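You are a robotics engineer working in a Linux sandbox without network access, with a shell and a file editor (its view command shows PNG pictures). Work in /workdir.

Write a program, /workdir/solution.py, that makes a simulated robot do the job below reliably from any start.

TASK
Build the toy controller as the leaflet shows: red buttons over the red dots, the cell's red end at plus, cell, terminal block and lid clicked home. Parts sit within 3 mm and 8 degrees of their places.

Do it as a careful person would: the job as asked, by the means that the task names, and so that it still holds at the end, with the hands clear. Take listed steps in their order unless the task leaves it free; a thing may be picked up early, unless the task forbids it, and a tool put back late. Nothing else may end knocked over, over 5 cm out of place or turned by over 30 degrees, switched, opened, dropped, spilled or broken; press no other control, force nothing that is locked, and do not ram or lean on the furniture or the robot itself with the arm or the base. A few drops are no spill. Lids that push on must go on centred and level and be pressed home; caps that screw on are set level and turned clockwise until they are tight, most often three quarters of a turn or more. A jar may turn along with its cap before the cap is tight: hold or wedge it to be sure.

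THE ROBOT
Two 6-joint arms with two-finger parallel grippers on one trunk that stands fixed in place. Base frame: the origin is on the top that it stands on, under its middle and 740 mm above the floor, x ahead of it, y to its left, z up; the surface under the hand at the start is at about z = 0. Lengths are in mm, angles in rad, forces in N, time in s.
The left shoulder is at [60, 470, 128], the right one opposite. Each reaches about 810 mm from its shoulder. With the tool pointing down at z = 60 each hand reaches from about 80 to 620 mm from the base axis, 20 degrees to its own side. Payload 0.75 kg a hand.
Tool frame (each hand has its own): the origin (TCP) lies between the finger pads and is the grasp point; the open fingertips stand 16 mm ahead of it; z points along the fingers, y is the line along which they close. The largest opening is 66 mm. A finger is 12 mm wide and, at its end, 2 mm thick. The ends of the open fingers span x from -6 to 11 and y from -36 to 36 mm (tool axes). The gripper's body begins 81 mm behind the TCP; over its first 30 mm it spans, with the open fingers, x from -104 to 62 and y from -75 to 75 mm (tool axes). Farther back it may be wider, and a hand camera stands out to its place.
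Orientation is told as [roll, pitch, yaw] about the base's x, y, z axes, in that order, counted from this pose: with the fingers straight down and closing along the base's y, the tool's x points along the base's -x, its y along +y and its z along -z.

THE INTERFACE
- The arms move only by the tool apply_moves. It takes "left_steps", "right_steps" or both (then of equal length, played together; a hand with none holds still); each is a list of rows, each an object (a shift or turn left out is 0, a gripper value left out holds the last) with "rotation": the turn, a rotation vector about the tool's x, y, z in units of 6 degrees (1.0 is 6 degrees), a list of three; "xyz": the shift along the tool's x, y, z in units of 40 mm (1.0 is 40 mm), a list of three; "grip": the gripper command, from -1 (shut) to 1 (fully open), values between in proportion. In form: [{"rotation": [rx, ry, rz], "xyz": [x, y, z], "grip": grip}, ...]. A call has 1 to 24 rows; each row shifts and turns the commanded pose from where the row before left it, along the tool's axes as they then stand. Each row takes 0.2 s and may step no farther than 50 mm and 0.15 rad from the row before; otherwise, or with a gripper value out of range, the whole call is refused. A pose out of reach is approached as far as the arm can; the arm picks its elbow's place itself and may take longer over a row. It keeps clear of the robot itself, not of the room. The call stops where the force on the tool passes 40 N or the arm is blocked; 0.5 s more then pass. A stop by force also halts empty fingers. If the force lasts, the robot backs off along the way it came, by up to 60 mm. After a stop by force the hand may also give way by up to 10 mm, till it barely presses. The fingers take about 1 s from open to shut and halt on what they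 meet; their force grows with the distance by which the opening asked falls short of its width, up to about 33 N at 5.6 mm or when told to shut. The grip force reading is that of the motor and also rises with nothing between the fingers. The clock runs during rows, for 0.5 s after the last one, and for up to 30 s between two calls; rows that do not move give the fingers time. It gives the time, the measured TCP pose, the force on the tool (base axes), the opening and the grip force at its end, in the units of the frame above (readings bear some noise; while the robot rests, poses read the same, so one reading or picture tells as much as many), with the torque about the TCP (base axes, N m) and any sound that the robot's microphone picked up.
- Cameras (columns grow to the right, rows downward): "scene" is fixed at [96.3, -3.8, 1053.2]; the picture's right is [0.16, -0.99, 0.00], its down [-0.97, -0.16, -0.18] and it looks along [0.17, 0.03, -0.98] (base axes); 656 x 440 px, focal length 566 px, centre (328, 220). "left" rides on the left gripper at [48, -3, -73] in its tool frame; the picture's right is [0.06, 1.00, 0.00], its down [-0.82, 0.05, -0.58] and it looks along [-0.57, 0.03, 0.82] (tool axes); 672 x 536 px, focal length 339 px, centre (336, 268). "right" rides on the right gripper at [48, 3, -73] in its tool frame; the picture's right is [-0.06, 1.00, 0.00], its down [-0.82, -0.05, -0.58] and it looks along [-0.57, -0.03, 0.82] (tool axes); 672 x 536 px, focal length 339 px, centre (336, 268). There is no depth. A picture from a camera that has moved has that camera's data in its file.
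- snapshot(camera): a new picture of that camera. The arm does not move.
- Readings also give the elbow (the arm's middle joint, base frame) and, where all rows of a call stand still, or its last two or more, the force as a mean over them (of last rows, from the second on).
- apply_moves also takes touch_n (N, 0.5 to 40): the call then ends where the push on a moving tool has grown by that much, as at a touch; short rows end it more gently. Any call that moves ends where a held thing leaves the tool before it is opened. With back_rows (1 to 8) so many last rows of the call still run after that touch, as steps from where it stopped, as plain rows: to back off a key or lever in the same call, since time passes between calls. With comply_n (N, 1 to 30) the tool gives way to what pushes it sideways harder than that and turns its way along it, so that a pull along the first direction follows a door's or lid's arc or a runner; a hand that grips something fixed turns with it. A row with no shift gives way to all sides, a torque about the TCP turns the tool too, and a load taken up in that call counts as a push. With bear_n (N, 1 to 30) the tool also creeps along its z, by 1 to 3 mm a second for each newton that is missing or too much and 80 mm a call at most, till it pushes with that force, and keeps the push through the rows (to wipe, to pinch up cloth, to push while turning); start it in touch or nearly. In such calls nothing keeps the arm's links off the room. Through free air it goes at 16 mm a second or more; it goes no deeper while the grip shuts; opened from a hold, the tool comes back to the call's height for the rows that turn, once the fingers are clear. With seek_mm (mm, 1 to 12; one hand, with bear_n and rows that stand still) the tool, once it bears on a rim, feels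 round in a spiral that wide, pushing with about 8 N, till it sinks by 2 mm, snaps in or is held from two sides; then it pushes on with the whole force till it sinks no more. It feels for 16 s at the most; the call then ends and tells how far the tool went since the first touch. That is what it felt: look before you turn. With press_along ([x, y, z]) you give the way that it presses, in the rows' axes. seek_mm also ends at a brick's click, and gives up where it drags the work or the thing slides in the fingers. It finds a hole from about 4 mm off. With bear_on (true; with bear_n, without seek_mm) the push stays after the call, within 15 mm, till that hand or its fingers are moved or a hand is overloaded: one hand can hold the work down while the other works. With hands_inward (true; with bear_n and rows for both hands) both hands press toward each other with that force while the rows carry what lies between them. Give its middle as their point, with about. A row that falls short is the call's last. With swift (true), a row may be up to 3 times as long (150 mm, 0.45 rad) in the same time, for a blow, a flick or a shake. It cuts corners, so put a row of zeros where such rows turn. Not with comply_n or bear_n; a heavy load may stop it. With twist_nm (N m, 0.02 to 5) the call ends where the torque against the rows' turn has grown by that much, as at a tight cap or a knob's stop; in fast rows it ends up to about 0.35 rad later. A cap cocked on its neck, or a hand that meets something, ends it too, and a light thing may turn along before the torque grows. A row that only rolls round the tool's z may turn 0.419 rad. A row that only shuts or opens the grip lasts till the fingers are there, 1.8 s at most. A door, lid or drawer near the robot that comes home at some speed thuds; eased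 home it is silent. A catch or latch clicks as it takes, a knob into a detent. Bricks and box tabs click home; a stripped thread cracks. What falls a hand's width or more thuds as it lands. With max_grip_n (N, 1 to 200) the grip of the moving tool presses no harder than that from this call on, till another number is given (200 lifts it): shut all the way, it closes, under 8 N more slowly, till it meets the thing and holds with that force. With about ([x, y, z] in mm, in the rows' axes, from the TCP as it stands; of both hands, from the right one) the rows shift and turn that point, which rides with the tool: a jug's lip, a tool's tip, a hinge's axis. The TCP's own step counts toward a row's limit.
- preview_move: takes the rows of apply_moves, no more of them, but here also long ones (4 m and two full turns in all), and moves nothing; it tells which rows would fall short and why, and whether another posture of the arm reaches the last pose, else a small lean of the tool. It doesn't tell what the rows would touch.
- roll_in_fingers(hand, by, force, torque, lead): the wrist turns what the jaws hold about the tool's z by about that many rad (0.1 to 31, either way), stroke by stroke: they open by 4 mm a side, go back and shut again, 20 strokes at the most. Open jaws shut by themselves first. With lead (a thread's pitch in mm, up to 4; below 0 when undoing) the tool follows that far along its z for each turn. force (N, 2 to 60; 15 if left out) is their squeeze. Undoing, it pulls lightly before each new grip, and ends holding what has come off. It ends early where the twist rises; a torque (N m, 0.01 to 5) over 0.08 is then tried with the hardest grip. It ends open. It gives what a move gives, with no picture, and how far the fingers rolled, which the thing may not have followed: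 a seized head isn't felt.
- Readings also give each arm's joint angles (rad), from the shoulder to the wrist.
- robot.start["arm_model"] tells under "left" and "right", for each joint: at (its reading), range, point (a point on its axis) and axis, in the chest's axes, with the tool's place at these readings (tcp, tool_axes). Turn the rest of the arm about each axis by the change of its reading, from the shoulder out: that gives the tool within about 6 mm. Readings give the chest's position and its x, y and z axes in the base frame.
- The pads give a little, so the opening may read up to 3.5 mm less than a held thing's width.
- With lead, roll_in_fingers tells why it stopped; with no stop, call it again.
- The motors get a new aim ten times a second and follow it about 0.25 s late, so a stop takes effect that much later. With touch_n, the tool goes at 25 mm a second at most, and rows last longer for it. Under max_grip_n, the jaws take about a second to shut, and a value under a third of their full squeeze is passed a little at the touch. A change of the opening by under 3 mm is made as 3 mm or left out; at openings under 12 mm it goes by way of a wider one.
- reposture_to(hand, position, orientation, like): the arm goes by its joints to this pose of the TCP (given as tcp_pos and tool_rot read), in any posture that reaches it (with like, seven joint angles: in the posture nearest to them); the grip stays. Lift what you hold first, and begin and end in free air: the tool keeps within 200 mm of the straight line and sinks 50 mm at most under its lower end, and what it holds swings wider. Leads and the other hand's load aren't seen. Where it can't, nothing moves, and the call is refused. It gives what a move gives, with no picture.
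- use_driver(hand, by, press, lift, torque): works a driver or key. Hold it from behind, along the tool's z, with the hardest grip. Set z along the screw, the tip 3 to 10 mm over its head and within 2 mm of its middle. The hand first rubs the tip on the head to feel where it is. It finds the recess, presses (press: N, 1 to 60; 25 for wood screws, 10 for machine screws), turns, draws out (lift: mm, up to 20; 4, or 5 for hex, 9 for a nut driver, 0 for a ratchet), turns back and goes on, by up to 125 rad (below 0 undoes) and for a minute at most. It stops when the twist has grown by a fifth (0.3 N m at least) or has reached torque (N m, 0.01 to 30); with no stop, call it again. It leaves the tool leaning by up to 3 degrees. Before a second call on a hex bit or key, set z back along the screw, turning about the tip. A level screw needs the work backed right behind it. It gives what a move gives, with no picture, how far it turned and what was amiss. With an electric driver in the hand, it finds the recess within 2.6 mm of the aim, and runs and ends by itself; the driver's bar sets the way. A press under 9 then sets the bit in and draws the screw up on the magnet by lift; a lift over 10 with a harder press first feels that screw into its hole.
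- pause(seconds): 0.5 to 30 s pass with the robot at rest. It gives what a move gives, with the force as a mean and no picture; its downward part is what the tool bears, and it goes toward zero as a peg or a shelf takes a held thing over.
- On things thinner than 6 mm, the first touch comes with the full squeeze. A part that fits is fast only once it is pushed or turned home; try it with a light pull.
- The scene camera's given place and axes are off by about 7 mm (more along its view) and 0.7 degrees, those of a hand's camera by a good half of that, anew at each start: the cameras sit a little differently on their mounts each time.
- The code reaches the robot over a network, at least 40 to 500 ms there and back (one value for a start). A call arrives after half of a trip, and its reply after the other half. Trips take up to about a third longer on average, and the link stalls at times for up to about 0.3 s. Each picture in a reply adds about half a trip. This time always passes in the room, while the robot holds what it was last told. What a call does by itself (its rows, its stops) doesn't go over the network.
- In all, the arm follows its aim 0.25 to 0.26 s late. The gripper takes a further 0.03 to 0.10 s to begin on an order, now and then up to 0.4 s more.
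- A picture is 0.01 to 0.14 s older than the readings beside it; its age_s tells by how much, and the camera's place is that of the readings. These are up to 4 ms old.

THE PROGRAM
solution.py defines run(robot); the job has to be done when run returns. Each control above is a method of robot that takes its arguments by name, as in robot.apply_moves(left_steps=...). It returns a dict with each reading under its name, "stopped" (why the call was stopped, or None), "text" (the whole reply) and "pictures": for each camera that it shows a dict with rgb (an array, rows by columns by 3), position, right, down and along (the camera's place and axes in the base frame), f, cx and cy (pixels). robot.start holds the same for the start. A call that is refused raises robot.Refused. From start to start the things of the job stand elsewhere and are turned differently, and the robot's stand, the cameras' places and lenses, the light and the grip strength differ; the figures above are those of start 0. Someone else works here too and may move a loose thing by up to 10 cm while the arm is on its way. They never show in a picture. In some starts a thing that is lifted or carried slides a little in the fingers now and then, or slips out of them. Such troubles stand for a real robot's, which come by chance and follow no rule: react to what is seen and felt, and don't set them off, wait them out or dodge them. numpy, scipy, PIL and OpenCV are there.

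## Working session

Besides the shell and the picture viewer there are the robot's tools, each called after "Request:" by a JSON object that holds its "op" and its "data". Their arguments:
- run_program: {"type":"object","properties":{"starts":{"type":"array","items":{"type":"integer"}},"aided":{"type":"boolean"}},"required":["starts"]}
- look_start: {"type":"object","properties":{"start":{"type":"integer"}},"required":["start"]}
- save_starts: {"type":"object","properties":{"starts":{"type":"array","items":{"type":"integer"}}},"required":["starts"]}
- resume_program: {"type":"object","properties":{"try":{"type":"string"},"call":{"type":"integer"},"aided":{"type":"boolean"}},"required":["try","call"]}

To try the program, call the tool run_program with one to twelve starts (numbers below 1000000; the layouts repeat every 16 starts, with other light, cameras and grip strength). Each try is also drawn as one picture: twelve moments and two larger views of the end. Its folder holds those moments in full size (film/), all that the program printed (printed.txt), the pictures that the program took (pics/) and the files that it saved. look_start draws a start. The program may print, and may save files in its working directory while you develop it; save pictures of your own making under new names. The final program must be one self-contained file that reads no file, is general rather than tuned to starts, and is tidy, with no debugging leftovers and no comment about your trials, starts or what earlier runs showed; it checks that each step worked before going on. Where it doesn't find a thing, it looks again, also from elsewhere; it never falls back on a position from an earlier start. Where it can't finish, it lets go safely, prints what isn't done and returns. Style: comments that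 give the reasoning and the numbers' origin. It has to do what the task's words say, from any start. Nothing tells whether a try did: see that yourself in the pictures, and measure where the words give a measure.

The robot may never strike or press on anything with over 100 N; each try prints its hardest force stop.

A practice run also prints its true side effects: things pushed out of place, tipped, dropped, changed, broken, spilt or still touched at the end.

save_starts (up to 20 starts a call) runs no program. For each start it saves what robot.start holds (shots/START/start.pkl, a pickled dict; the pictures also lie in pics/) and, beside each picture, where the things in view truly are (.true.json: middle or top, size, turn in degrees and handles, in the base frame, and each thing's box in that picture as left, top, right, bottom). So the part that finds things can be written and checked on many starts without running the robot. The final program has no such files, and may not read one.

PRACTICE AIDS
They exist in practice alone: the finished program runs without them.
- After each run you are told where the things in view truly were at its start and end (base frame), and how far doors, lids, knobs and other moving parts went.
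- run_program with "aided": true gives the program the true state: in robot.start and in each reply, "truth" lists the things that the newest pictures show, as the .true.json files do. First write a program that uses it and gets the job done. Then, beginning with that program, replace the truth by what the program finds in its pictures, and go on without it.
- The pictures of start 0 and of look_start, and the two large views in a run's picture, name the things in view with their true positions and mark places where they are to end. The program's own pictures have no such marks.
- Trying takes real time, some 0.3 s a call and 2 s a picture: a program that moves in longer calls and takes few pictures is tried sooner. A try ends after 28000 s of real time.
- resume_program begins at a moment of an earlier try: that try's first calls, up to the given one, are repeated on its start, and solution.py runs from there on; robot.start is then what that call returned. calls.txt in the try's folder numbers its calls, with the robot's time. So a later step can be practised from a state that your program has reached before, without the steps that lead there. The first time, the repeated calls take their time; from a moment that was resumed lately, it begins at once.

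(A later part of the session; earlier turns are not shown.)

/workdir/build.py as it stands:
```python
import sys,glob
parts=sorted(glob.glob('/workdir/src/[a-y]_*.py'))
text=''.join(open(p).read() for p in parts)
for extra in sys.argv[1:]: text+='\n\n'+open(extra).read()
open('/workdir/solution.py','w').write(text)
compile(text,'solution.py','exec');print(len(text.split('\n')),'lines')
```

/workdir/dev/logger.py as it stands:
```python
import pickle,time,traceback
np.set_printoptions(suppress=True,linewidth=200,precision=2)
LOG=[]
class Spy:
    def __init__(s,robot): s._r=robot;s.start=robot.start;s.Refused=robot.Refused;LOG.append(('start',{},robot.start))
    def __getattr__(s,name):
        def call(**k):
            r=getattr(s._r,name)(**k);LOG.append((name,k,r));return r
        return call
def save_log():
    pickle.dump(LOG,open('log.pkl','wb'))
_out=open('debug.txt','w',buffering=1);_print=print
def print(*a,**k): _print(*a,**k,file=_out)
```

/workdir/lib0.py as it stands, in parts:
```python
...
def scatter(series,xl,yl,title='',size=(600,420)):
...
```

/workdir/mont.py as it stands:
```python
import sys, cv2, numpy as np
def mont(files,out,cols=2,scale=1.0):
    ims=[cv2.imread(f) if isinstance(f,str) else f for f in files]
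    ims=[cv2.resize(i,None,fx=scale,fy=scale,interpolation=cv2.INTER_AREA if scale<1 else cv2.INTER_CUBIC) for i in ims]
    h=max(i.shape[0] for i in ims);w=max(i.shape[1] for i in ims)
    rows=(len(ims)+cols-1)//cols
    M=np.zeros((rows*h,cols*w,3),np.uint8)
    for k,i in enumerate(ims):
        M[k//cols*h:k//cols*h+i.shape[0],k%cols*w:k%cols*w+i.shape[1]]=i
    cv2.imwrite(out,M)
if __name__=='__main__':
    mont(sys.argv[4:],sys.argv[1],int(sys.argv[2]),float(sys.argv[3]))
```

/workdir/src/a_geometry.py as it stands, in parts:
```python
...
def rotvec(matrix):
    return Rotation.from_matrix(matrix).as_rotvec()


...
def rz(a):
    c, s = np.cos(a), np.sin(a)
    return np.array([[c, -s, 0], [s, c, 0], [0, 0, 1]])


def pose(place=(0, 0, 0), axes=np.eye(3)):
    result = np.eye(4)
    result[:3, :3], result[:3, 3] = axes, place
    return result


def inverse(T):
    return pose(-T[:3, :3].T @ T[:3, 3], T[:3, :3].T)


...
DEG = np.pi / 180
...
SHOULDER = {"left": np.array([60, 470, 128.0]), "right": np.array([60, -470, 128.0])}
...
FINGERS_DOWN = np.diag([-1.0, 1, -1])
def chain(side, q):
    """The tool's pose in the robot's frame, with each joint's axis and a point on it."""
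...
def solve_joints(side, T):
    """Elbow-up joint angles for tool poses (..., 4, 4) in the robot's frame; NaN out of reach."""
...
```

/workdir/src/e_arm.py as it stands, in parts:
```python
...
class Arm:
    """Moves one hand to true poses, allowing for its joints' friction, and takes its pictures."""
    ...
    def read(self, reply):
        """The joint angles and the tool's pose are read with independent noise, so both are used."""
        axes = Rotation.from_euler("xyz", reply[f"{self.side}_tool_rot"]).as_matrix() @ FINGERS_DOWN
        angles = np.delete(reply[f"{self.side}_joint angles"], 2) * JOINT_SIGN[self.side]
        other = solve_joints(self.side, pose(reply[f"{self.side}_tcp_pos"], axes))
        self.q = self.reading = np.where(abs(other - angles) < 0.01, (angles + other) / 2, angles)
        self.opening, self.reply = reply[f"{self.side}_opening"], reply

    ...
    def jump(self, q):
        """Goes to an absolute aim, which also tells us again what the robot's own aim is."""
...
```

Request:
{"op": "run_program", "data": {"starts": [10,7], "aided": true}}

```text
start 10: the program ran to its end; ended at 267 s after 200 calls; force stops 0; side effects: none; picture: runs/010_start10/film.png
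truly, at the start (base frame, mm): large micro switch middle [174.0, 271.0, 9.0], turned -141.0 degrees; large micro switch middle [179.0, 157.0, 9.0], turned -23.0 degrees; large micro switch middle [188.0, 58.0, 9.0], turned -96.0 degrees; large micro switch middle [149.0, 208.0, 9.0], turned 62.0 degrees; large micro switch middle [302.0, 77.0, 20.0], turned -93.0 degrees; large micro switch middle [261.0, 155.0, 20.0], turned 14.0 degrees; large micro switch middle [355.0, 176.0, 20.0], turned 3.0 degrees; large micro switch middle [450.0, 77.0, 20.0], turned -53.0 degrees; wooden key pad middle [272.0, -373.0, 21.0], turned 172.0 degrees; wooden key pad middle [347.0, -267.0, 21.0], turned 144.0 degrees; wooden key pad middle [357.0, -353.0, 21.0], turned -174.0 degrees; wooden key pad middle [424.0, -299.0, 21.0], turned 58.0 degrees; wooden key pad middle [456.0, -362.0, 21.0], turned -44.0 degrees; wooden key pad middle [368.0, -305.0, 21.0], turned 5.0 degrees; wooden key pad middle [305.0, -408.0, 21.0], turned -130.0 degrees; wooden key pad middle [409.0, -404.0, 21.0], turned -125.0 degrees
truly, at the end (base frame, mm): large micro switch middle [174.0, 271.0, 9.0], turned -141.0 degrees; large micro switch middle [179.0, 157.0, 9.0], turned -23.0 degrees; large micro switch middle [188.0, 58.0, 9.0], turned -96.0 degrees; large micro switch middle [149.0, 208.0, 9.0], turned 62.0 degrees; large micro switch middle [302.0, 77.0, 20.0], turned -93.0 degrees; large micro switch middle [261.0, 155.0, 20.0], turned 14.0 degrees; large micro switch middle [355.0, 176.0, 20.0], turned 3.0 degrees; large micro switch middle [450.0, 77.0, 20.0], turned -53.0 degrees; wooden key pad middle [272.0, -373.0, 21.0], turned 172.0 degrees; wooden key pad middle [347.0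, -267.0, 21.0], turned 144.0 degrees; wooden key pad middle [424.0, -299.0, 21.0], turned 58.0 degrees; wooden key pad middle [456.0, -362.0, 21.0], turned -44.0 degrees; wooden key pad middle [368.0, -305.0, 21.0], turned 5.0 degrees; wooden key pad middle [305.0, -408.0, 21.0], turned -130.0 degrees; wooden key pad middle [409.0, -404.0, 21.0], turned -125.0 degrees; rechargeable cell middle [525.0, 192.0, 7.0], turned 88.0 degrees

start 7: the program ran to its end; ended at 210 s after 200 calls; force stops 0; side effects: none; picture: runs/010_start7/film.png
truly, at the start (base frame, mm): large micro switch middle [218.0, 286.0, 20.0], turned -109.0 degrees; large micro switch middle [160.0, 158.0, 9.0], turned -162.0 degrees; large micro switch middle [234.0, 234.0, 20.0], turned -130.0 degrees; large micro switch middle [235.0, 342.0, 9.0], turned -141.0 degrees; large micro switch middle [497.0, 258.0, 20.0], turned 152.0 degrees; large micro switch middle [326.0, 179.0, 20.0], turned 138.0 degrees; large micro switch middle [410.0, 167.0, 20.0], turned -179.0 degrees; large micro switch middle [387.0, 215.0, 20.0], turned 66.0 degrees; wooden key pad middle [409.0, -205.0, 21.0], turned 93.0 degrees; wooden key pad middle [459.0, -241.0, 21.0], turned -40.0 degrees; wooden key pad middle [289.0, -239.0, 21.0], turned -136.0 degrees; wooden key pad middle [247.0, -396.0, 7.0], turned -152.0 degrees; wooden key pad middle [317.0, -343.0, 21.0], turned -125.0 degrees; wooden key pad middle [492.0, -193.0, 21.0], turned -132.0 degrees; wooden key pad middle [379.0, -256.0, 21.0], turned 1.0 degrees; wooden key pad middle [431.0, -324.0, 21.0], turned 168.0 degrees
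truly, at the end (base frame, mm): large micro switch middle [218.0, 286.0, 20.0], turned -109.0 degrees; large micro switch middle [160.0, 158.0, 9.0], turned -162.0 degrees; large micro switch middle [234.0, 234.0, 20.0], turned -130.0 degrees; large micro switch middle [235.0, 342.0, 9.0], turned -141.0 degrees; large micro switch middle [497.0, 258.0, 20.0], turned 152.0 degrees; large micro switch middle [326.0, 179.0, 20.0], turned 138.0 degrees; large micro switch middle [410.0, 167.0, 20.0], turned -179.0 degrees; large micro switch middle [387.0, 215.0, 20.0], turned 66.0 degrees; wooden key pad middle [289.0, -239.0, 21.0], turned -136.0 degrees; wooden key pad middle [247.0, -396.0, 7.0], turned -152.0 degrees; wooden key pad middle [317.0, -343.0, 21.0], turned -125.0 degrees; wooden key pad middle [379.0, -256.0, 21.0], turned 1.0 degrees; rechargeable cell middle [461.0, 179.0, 18.0], turned 83.0 degrees; terminal block middle [496.0, 129.0, 17.0], turned 98.0 degrees; controller lid middle [409.0, -39.0, 22.0], turned 96.0 degrees; black plug middle [294.0, 426.0, 6.0], turned -1.0 degrees
```

```bash
cd /workdir; cat runs/010*/debug.txt | sed -e 's/  */ /g'
```

```text
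left rep dt 1.09 mean [-0.27 0.52 -3.77] std [0.17 0.25 0.3 ] joints [0.15 1.02 1.14 0.19 0.78 0.17]
left row1 dt 1.09 mean [-0.48 0.82 -4.64] std [0.22 0.36 1.56] joints [0.12 4.02 2.13 0.1 1.34 0.36]
left row4 dt 1.68 mean [-0.36 0.64 -3.35] std [0.2 0.28 1.99] joints [0.2 3.85 2.11 0.25 2.09 0.22]
left hold dt 1.87 mean [-0.58 0.91 -5.33] std [0.25 0.29 1.54] joints [0.26 3.76 1.53 0.27 0.95 0.29]
left touch dt 1.07 mean [-0.34 0.52 -4.72] std [0.27 0.33 1.22] joints [0.32 3.32 2.47 0.23 1.42 0.73]
left swift dt 1.09 mean [-0.49 0.65 -4.25] std [0.25 0.32 1.18] joints [0.24 3.25 1.99 0.25 1. 0.26]
left grip dt 1.37 mean [ -0.34 0.37 -12.37] std [0.33 0.65 0.17] joints [0.1 0.33 0.9 1.2 4.03 0.44]
right rep dt 1.10 mean [ 0.44 -1.38 -3.74] std [0.25 0.33 0.28] joints [0.18 0.61 1.77 0.14 1.19 0.11]
right row1 dt 1.06 mean [ 0.19 -1.48 -4.55] std [0.26 0.37 1.97] joints [0.18 4.05 2.08 0.24 1.15 0.4 ]
right row4 dt 1.67 mean [ 0.08 -1.17 -3.61] std [0.21 0.24 2.03] joints [0.42 3.86 1.64 0.24 2.23 0.47]
right hold dt 1.87 mean [-0.17 -1. -4.86] std [0.22 0.28 1.65] joints [0.43 3.54 1.46 0.27 0.77 0.5 ]
right touch dt 1.08 mean [ 0.12 -1.37 -4.97] std [0.19 0.33 1.85] joints [0.12 3.77 2.2 0.19 1.06 0.23]
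right swift dt 1.06 mean [-0.03 -1.07 -4.61] std [0.2 0.32 1.61] joints [0.54 3.64 1.55 0.11 1.22 0.11]
right grip dt 1.30 mean [ -0.12 -1.8 -11.36] std [0.29 0.23 0.19] joints [0.26 0.3 1.07 0.45 0.71 0.28]
left rep dt 0.81 mean [ 0.36 1.45 -3.97] std [0.15 0.25 0.34] joints [0.16 0.89 1.49 0.17 1.04 0.41]
left row1 dt 0.79 mean [ 0.1 0.86 -4.86] std [0.16 0.41 1.6 ] joints [0.14 3.68 2.46 0.5 1.56 0.41]
left row4 dt 1.39 mean [-0.01 1.03 -3.54] std [0.15 0.32 1.76] joints [0.12 3.76 1.53 0.47 1.42 0.43]
left hold dt 1.59 mean [ 0.02 0.92 -4.86] std [0.24 0.32 1.86] joints [0.19 2.96 2.9 0.32 1.63 0.61]
left touch dt 0.78 mean [-0.05 0.99 -4.78] std [0.09 0.25 1.29] joints [0.24 3.18 1.57 0.22 1.32 0.25]
left swift dt 0.78 mean [ 0.03 0.75 -4.31] std [0.18 0.36 1.46] joints [0.17 3.55 2.44 0.31 1.99 0.38]
left grip dt 1.15 mean [ -0.17 1.04 -11.86] std [0.44 0.51 0.52] joints [0.18 0.27 1.75 1.94 3.34 0.33]
right rep dt 0.83 mean [ 0.68 -1.81 -4.06] std [0.17 0.31 0.39] joints [0.21 1.12 1.88 0.39 1.01 0.3 ]
right row1 dt 0.79 mean [ 0.63 -1.61 -4.59] std [0.23 0.41 1.99] joints [0.18 3.72 2.27 0.41 1.41 0.79]
right row4 dt 1.38 mean [-0.04 -1.4 -3.71] std [0.21 0.29 1.98] joints [0.12 3.99 2.35 0.35 2.36 0.86]
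right hold dt 1.59 mean [-0.04 -1.08 -5.92] std [0.23 0.43 1.66] joints [0.14 3.26 1.81 0.33 1.13 0.51]
right touch dt 0.79 mean [-0.49 -1.57 -5.62] std [0.23 0.34 1.73] joints [0.16 4.05 2.22 0.49 1.04 0.39]
right swift dt 0.79 mean [-0.44 -1.32 -4.7 ] std [0.31 0.42 1.79] joints [0.16 3.9 2.76 0.46 1.19 0.39]
right grip dt 0.99 mean [ -0.85 -1.44 -10.88] std [0.11 0.22 0.21] joints [0.37 0.16 0.7 0.26 0.33 0.18]
```

```bash
cd /workdir; cat > t12.py <<'E'
exec(open('lib0.py').read())
np.set_printoptions(precision=1)
L=pickle.load(open('runs/010_start7/log.pkl','rb'))[3:]
for b in range(7):
    R=[r for n,k,r in L[14*b:14*b+14]];z=np.array([r['left_tcp_pos'][2] for r in R]);cmd=np.r_[150,130-np.arange(13)*(5 if b<6 else 0)]
    print(z-cmd);print('   j2',np.array([r['left_joint angles'][1] for r in R])*1e3)
print(L[1][2]['text'][:200]); print(L[1][1])
E
python3 t12.py
```

```text
[-9.4 -3.6 -4.3 -4.5 -3.9 -4.1 -3.6 -3.9 -4.1 -3.8 -4.4 -3.4 -4.1 -3.5]
   j2 [422. 436. 442. 443. 447. 450. 456. 457. 463. 468. 471. 476. 483. 489.]
[-20.8 -11.   -9.1  -7.2  -5.5  -4.3  -4.3  -3.5  -3.7  -4.3  -4.2  -4.5  -3.8  -3.8]
   j2 [452. 452. 452. 452. 452. 452. 456. 459. 466. 471. 475. 476. 483. 487.]
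[-20.6  -9.8  -7.6  -6.2  -4.9  -3.3  -2.9  -3.8  -2.6  -2.2  -2.3  -2.   -1.8  -2. ]
   j2 [450. 450. 450. 450. 450. 450. 456. 459. 461. 466. 471. 476. 482. 487.]
[-20.6  -9.5  -9.4  -8.2  -6.4  -4.1  -4.1  -3.1  -3.4  -4.1  -4.4  -3.6  -4.   -3.9]
   j2 [452. 452. 450. 450. 450. 452. 454. 459. 464. 468. 475. 480. 485. 492.]
[-20.6  -9.5  -8.2  -6.5  -5.8  -4.4  -4.1  -3.3  -4.1  -4.3  -4.4  -4.5  -4.8  -3.8]
   j2 [450. 450. 450. 450. 450. 450. 454. 459. 464. 468. 473. 478. 483. 489.]
[-20.4 -10.2  -8.2  -6.   -4.9  -3.1  -2.9  -2.4  -3.6  -4.   -3.8  -3.9  -4.3  -4. ]
   j2 [452. 452. 452. 452. 452. 452. 457. 459. 464. 469. 471. 478. 485. 489.]
[-20.7  -9.4 -10.2 -11.7 -11.8 -11.8 -11.9 -11.8 -12.  -12.1 -12.1 -11.8 -11.8 -11.8]
   j2 [450. 450. 450. 450. 450. 450. 450. 450. 450. 450. 450. 450. 450. 450.]
t: 6.2
left_tcp_pos: [300.2, 61.1, 126.4]
left_tool_rot: [0.012, 0.002, 0.4]
left_ft_force: [1.0, -0.7, 1.7]
left_ft_torque: [0.01, 0.08, -0.02]
left_opening: 66.0
left_grasp_force: 0.1
left_joint ang
{'hand': 'left', 'position': [300.0, 60.0, 130.0], 'orientation': [0.0, 0.0, 0.4000000000000001]}
```

```bash
cd /workdir
cat > dev/creep.py <<'E'
def work(robot):
    arms={h:Arm(robot,h) for h in SHOULDER};rng=np.random.default_rng(int(abs(arms['left'].q.sum())*1e6))
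    def park(h): s=1 if h=='left' else -1;arms[h].jump(solve_joints(h,pose([300,400*s,150],rz(-.28*s)@FINGERS_DOWN)))
    for h in arms: park(h)
    for h,arm in arms.items():
        s=1 if h=='left' else -1
        for c in range(4):
            T=pose([rng.uniform(260,340),s*rng.uniform(-30,150),140],rz(rng.uniform(-1.5,1.5)-s)@FINGERS_DOWN);A=[solve_joints(h,T)]
            arm.read(robot.reposture_to(hand=h,position=T[:3,3].tolist(),orientation=Rotation.from_matrix(T[:3,:3]@FINGERS_DOWN).as_euler('xyz').tolist()))
            for i in range(24):
                d=rng.choice([-1,1],6)*rng.uniform(0,1,6)*[16,40,35,18,25,20]*(rng.random(6)<.75)*1e-3;n=int(rng.choice([1,1,3]));hold=int(rng.choice([0,0,3]));rows=[];q0,a0=arm.q,A[0]
                for _ in range(n):
                    b=A[0]+d/n;step=inverse(chain(h,A[0])[0])@chain(h,b)[0];A[0]=b
                    rows.append({"xyz": (step[:3, 3] / 40).tolist(), "rotation": (rotvec(step[:3, :3]) / (6 * DEG)).tolist()})
                if i%2 and c%2:
                    M=chain(h,A[0])[0];n=0;arm.read(robot.reposture_to(hand=h,position=M[:3,3].tolist(),orientation=Rotation.from_matrix(M[:3,:3]@FINGERS_DOWN).as_euler('xyz').tolist()))
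                else: arm.read(robot.apply_moves(**{h+'_steps':rows+[{}]*hold}))
                q1=arm.q
                if i%4==0: arm.read(robot.pause(seconds=.5))
                LOG.append(('c',dict(h=h,c=c,i=i,n=n,hold=hold,q0=q0,a0=a0,q1=q1,q2=arm.q,a1=A[0]),{}))
        park(h)
def run(robot):
    try: work(Spy(robot))
    except Exception: traceback.print_exc()
    save_log()
E
python3 build.py dev/logger.py dev/creep.py
```

```text
833 lines
```

Request:
{"op": "run_program", "data": {"starts": [3], "aided": true}}

```text
start 3: the program ran to its end; ended at 278 s after 252 calls; force stops 0; side effects: none; picture: runs/011_start3/film.png
truly, at the start (base frame, mm): large micro switch middle [189.0, 220.0, 9.0], turned -65.0 degrees; large micro switch middle [220.0, 168.0, 20.0], turned 97.0 degrees; large micro switch middle [151.0, 83.0, 9.0], turned 163.0 degrees; large micro switch middle [220.0, 275.0, 9.0], turned -60.0 degrees; large micro switch middle [325.0, 113.0, 20.0], turned -105.0 degrees; large micro switch middle [390.0, 152.0, 20.0], turned -53.0 degrees; large micro switch middle [487.0, 46.0, 20.0], turned -118.0 degrees; large micro switch middle [486.0, 209.0, 20.0], turned 75.0 degrees; wooden key pad middle [268.0, -250.0, 21.0], turned -90.0 degrees; wooden key pad middle [472.0, -247.0, 21.0], turned 28.0 degrees; wooden key pad middle [465.0, -333.0, 21.0], turned 21.0 degrees; wooden key pad middle [434.0, -395.0, 21.0], turned -114.0 degrees; wooden key pad middle [316.0, -305.0, 21.0], turned -144.0 degrees; wooden key pad middle [455.0, -288.0, 21.0], turned 124.0 degrees; wooden key pad middle [376.0, -332.0, 21.0], turned -116.0 degrees; wooden key pad middle [349.0, -409.0, 21.0], turned 127.0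 degrees
truly, at the end (base frame, mm): large micro switch middle [189.0, 220.0, 9.0], turned -65.0 degrees; large micro switch middle [220.0, 168.0, 20.0], turned 97.0 degrees; large micro switch middle [151.0, 83.0, 9.0], turned 163.0 degrees; large micro switch middle [220.0, 275.0, 9.0], turned -60.0 degrees; large micro switch middle [325.0, 113.0, 20.0], turned -105.0 degrees; large micro switch middle [390.0, 152.0, 20.0], turned -53.0 degrees; large micro switch middle [487.0, 46.0, 20.0], turned -118.0 degrees; large micro switch middle [486.0, 209.0, 20.0], turned 75.0 degrees; wooden key pad middle [268.0, -250.0, 21.0], turned -90.0 degrees; wooden key pad middle [472.0, -247.0, 21.0], turned 28.0 degrees; wooden key pad middle [465.0, -333.0, 21.0], turned 21.0 degrees; wooden key pad middle [434.0, -395.0, 21.0], turned -114.0 degrees; wooden key pad middle [316.0, -305.0, 21.0], turned -144.0 degrees; wooden key pad middle [455.0, -288.0, 21.0], turned 124.0 degrees; wooden key pad middle [376.0, -332.0, 21.0], turned -116.0 degrees; wooden key pad middle [349.0, -409.0, 21.0], turned 127.0 degrees
```

```bash
cd /workdir; cat > t13.py <<'E'
exec(open('lib0.py').read())
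C=[k for n,k,r in pickle.load(open(sys.argv[1],'rb')) if n=='c'];ims=[]
for h in('left','right'):
  for j in range(6):
    ser=[]
    for f,c,m in((lambda k:k['n']==1 and not k['hold'],(255,0,0),'.'),(lambda k:k['n']==3 and not k['hold'],(0,160,0),'.'),(lambda k:k['n'] and k['hold'],(0,0,0),'.'),(lambda k:k['n']==0,(0,0,255),'x')):
        ss=[k for k in C if k['h']==h and f(k)];ser.append(([(k['q0']-k['a1'])[j]*1e3 for k in ss],[(k['q1']-k['a1'])[j]*1e3 for k in ss],c,m))
    o=(0,22,12,0,0,0)[j];r=(25,55,50,25,35,30)[j];ims.append(scatter(ser,(o-r,o+r),(o-r/2,o+r/2),f'{h} j{j+1}: lag after vs lag if stuck',(600,300)))
mont(ims,'v/a.png',3,1)
print('pause change',np.array([k['q2']-k['q1'] for k in C if k['i']%4==0]).std(0)*1e3)
E
python3 t13.py runs/011_start3/log.pkl
```

```text
pause change [0.4  0.88 1.24 1.22 1.04 1.28]
```

View /workdir/v/a.png

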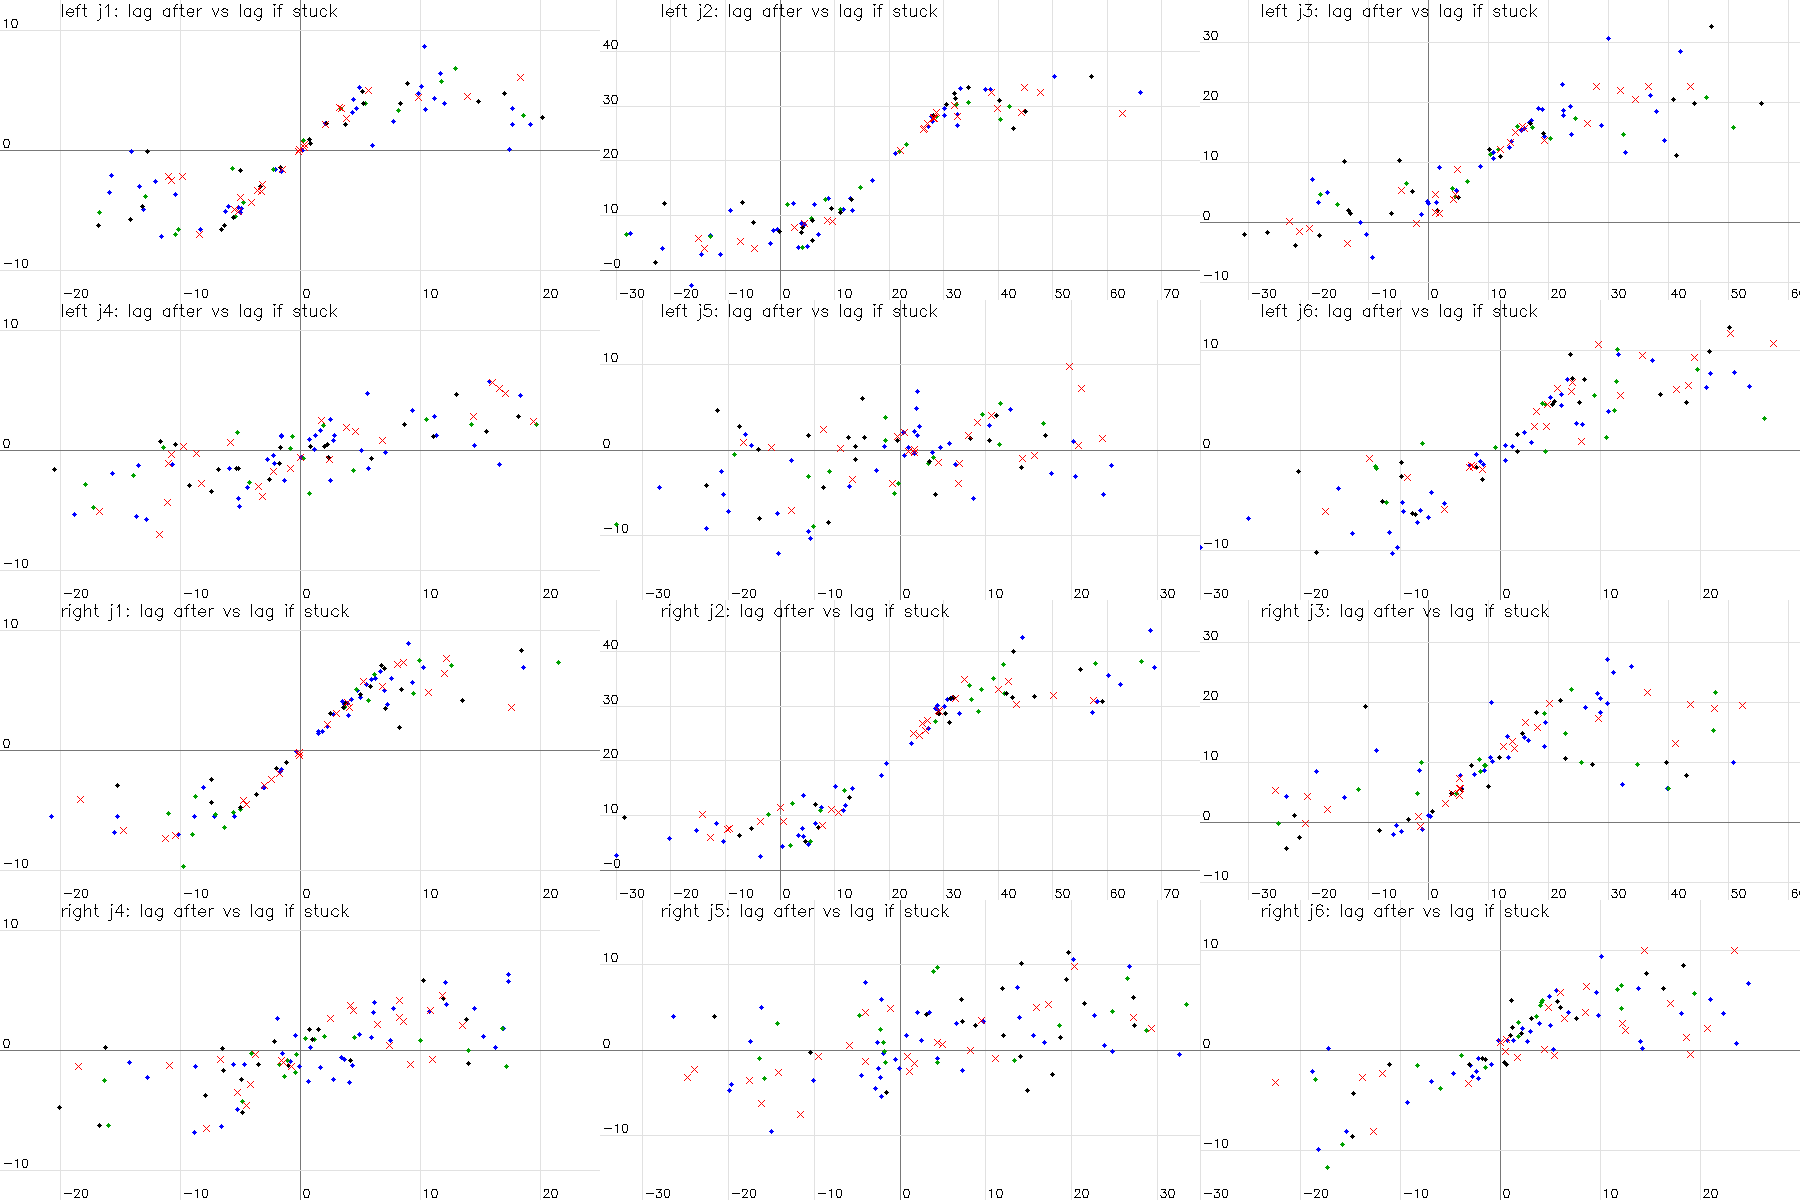

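```bash
cd /workdir; cat > t14.py <<'E'
exec(open('lib0.py').read())
C=[k for n,k,r in pickle.load(open(sys.argv[1],'rb')) if n=='c']
for h in('left','right'):
    K=[k for k in C if k['h']==h];L=np.array([k['q1']-k['a1'] for k in K])*1e3;S=np.array([k['q0']-k['a1'] for k in K])*1e3;D=np.array([k['a1']-k['a0'] for k in K])*1e3
    c=np.array([0,20,11,0,0,0]);w=np.array([5,13,9,2.5,3,5]);R=L-np.clip(S,c-w,c+w);mov=abs(S-c)>w+2
    print(h,'resid',R.std(0));print(np.corrcoef(R.T))
    for j in range(6):
        m=mov[:,j];A=np.c_[D,np.sign(S-c)*mov,np.ones(len(K))][m];x=np.linalg.lstsq(A,R[m,j],rcond=None)[0];print(j+1,m.sum(),R[m,j].std().round(2),'->',((R[m,j]-A@x).std()*np.sqrt(m.sum()/(m.sum()-13))).round(2),x)
    Cart=np.array([chain(h,k['a1']+np.r_[0,0,0,0,0,0]+r*1e-3)[0][:3,3]-chain(h,k['a1'])[0][:3,3] for k,r in zip(K,R)]);print('cart',Cart.std(0))
E
python3 t14.py runs/011_start3/log.pkl | sed -e 's/  */ /g'
```

```text
left resid [1.66 2.67 3.74 2.03 3.94 2.67]
[[ 1. -0.04 0.11 -0.38 -0.18 0.38]
 [-0.04 1. -0.56 0.2 0.44 -0.02]
 [ 0.11 -0.56 1. -0.07 -0.57 0.2 ]
 [-0.38 0.2 -0.07 1. 0.18 -0.2 ]
 [-0.18 0.44 -0.57 0.18 1. 0.01]
 [ 0.38 -0.02 0.2 -0.2 0.01 1. ]]
1 45 2.13 -> 1.77 [ 0.03 -0.02 0.06 0.04 0. -0.04 -0.91 0.53 0.64 -0.41 -0.48 0.54 0.27]
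2 49 3.17 -> 3.32 [-0.07 -0.07 -0.04 -0.03 0. -0.09 -1.14 -2.05 -1.09 -1.16 0.18 -1.21 -1.33]
3 54 4.58 -> 4.82 [ 0.35 0.01 -0.08 0. -0.01 -0.04 4.71 -0.26 -1.61 0.78 -1.16 0.03 -0.23]
4 58 2.14 -> 2.01 [ 0.09 -0.03 -0.04 -0.12 -0.09 -0.01 0.91 -1.41 -1.15 -1.37 -1.05 0.06 -0.31]
5 65 4.08 -> 4.19 [-0.23 -0.06 -0.03 -0.02 -0.09 -0.06 -2.51 -0.88 -0.99 -0.26 -2.32 -0.18 -1.29]
6 61 3.14 -> 2.55 [ 0.13 -0.05 0.02 0.18 0.01 -0.2 0.72 -0.51 0.78 1.04 -0.92 -0.82 0.82]
cart [0.74 0.78 1.11]
right resid [1.33 2.85 5.03 2.14 3.85 2.49]
[[ 1. -0.14 -0.13 -0.34 0.09 0.22]
 [-0.14 1. -0.42 -0.17 0.42 0.2 ]
 [-0.13 -0.42 1. 0.06 -0.51 -0.23]
 [-0.34 -0.17 0.06 1. -0.05 -0.31]
 [ 0.09 0.42 -0.51 -0.05 1. 0.24]
 [ 0.22 0.2 -0.23 -0.31 0.24 1. ]]
1 42 1.9 -> 1.82 [-0.09 -0.03 -0.05 -0.17 0.02 0.01 -0.03 -0.87 -0.54 -1.64 0.4 -0.42 -0. ]
2 52 3.43 -> 3.45 [-0. -0.12 -0.06 -0.01 -0.03 0.04 -0.87 -2.61 -1.93 -0.08 -0.45 1.47 0.72]
3 54 6.34 -> 5.4 [-0.19 0.07 0.11 0.18 -0.02 0.22 -1.21 -1.28 -1.16 0.7 -2.16 5.68 -0.43]
4 58 2.16 -> 2.0 [ 0.01 0.01 0.05 -0.1 -0.06 0.03 0.45 -0.67 1.23 -0.81 0.16 0.46 -0.67]
5 62 3.81 -> 3.98 [ 0.12 0.03 -0.02 0.09 -0.08 0.08 1.73 1.39 0.07 0.93 -1.56 2. 0.83]
6 45 3.12 -> 3.06 [-0.21 -0.02 -0.08 -0.11 0.07 -0.16 -0.67 -0.59 -0.62 -1.9 1.22 -2.46 -0.43]
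cart [0.73 0.94 1.63]
```

```bash
cd /workdir; cat > t15.py <<'E'
exec(open('lib0.py').read())
L=pickle.load(open(sys.argv[1],'rb'));ims=[];D={'left':[],'right':[]}
for i,(n,k,r) in enumerate(L):
    if n!='c': continue
    r=L[i-1][2];h=k['h'];T,axes,at=chain(h,k['q2']);F=np.array(r[h+'_ft_force']);M=np.array(r[h+'_ft_torque'])
    tau=np.cross(axes,T[:3,3]-at)@F/1000+axes@M;D[h].append(np.r_[(k['q2']-k['a1'])*1e3,tau,k['n']])
for h in D:
    A=np.array(D[h])
    for j in range(6):
        p=np.polyfit(A[:,j],A[:,6+j],1);o=(0,22,12,0,0,0)[j];r=(12,25,25,12,15,15)[j];t=(1,3,2.5,.3,.3,.3)[j]
        ims.append(scatter([(A[:,j],A[:,6+j],(255,0,0),'.')],(o-r,o+r),(-t,t),f'{h} j{j+1} torque vs lag, slope {p[0]*1e3:.0f}, res {(A[:,6+j]-np.polyval(p,A[:,j])).std():.3f}',(600,300)))
mont(ims,'v/a.png',3,1)
E
python3 t15.py runs/011_start3/log.pkl
```

```text
(no output)
```

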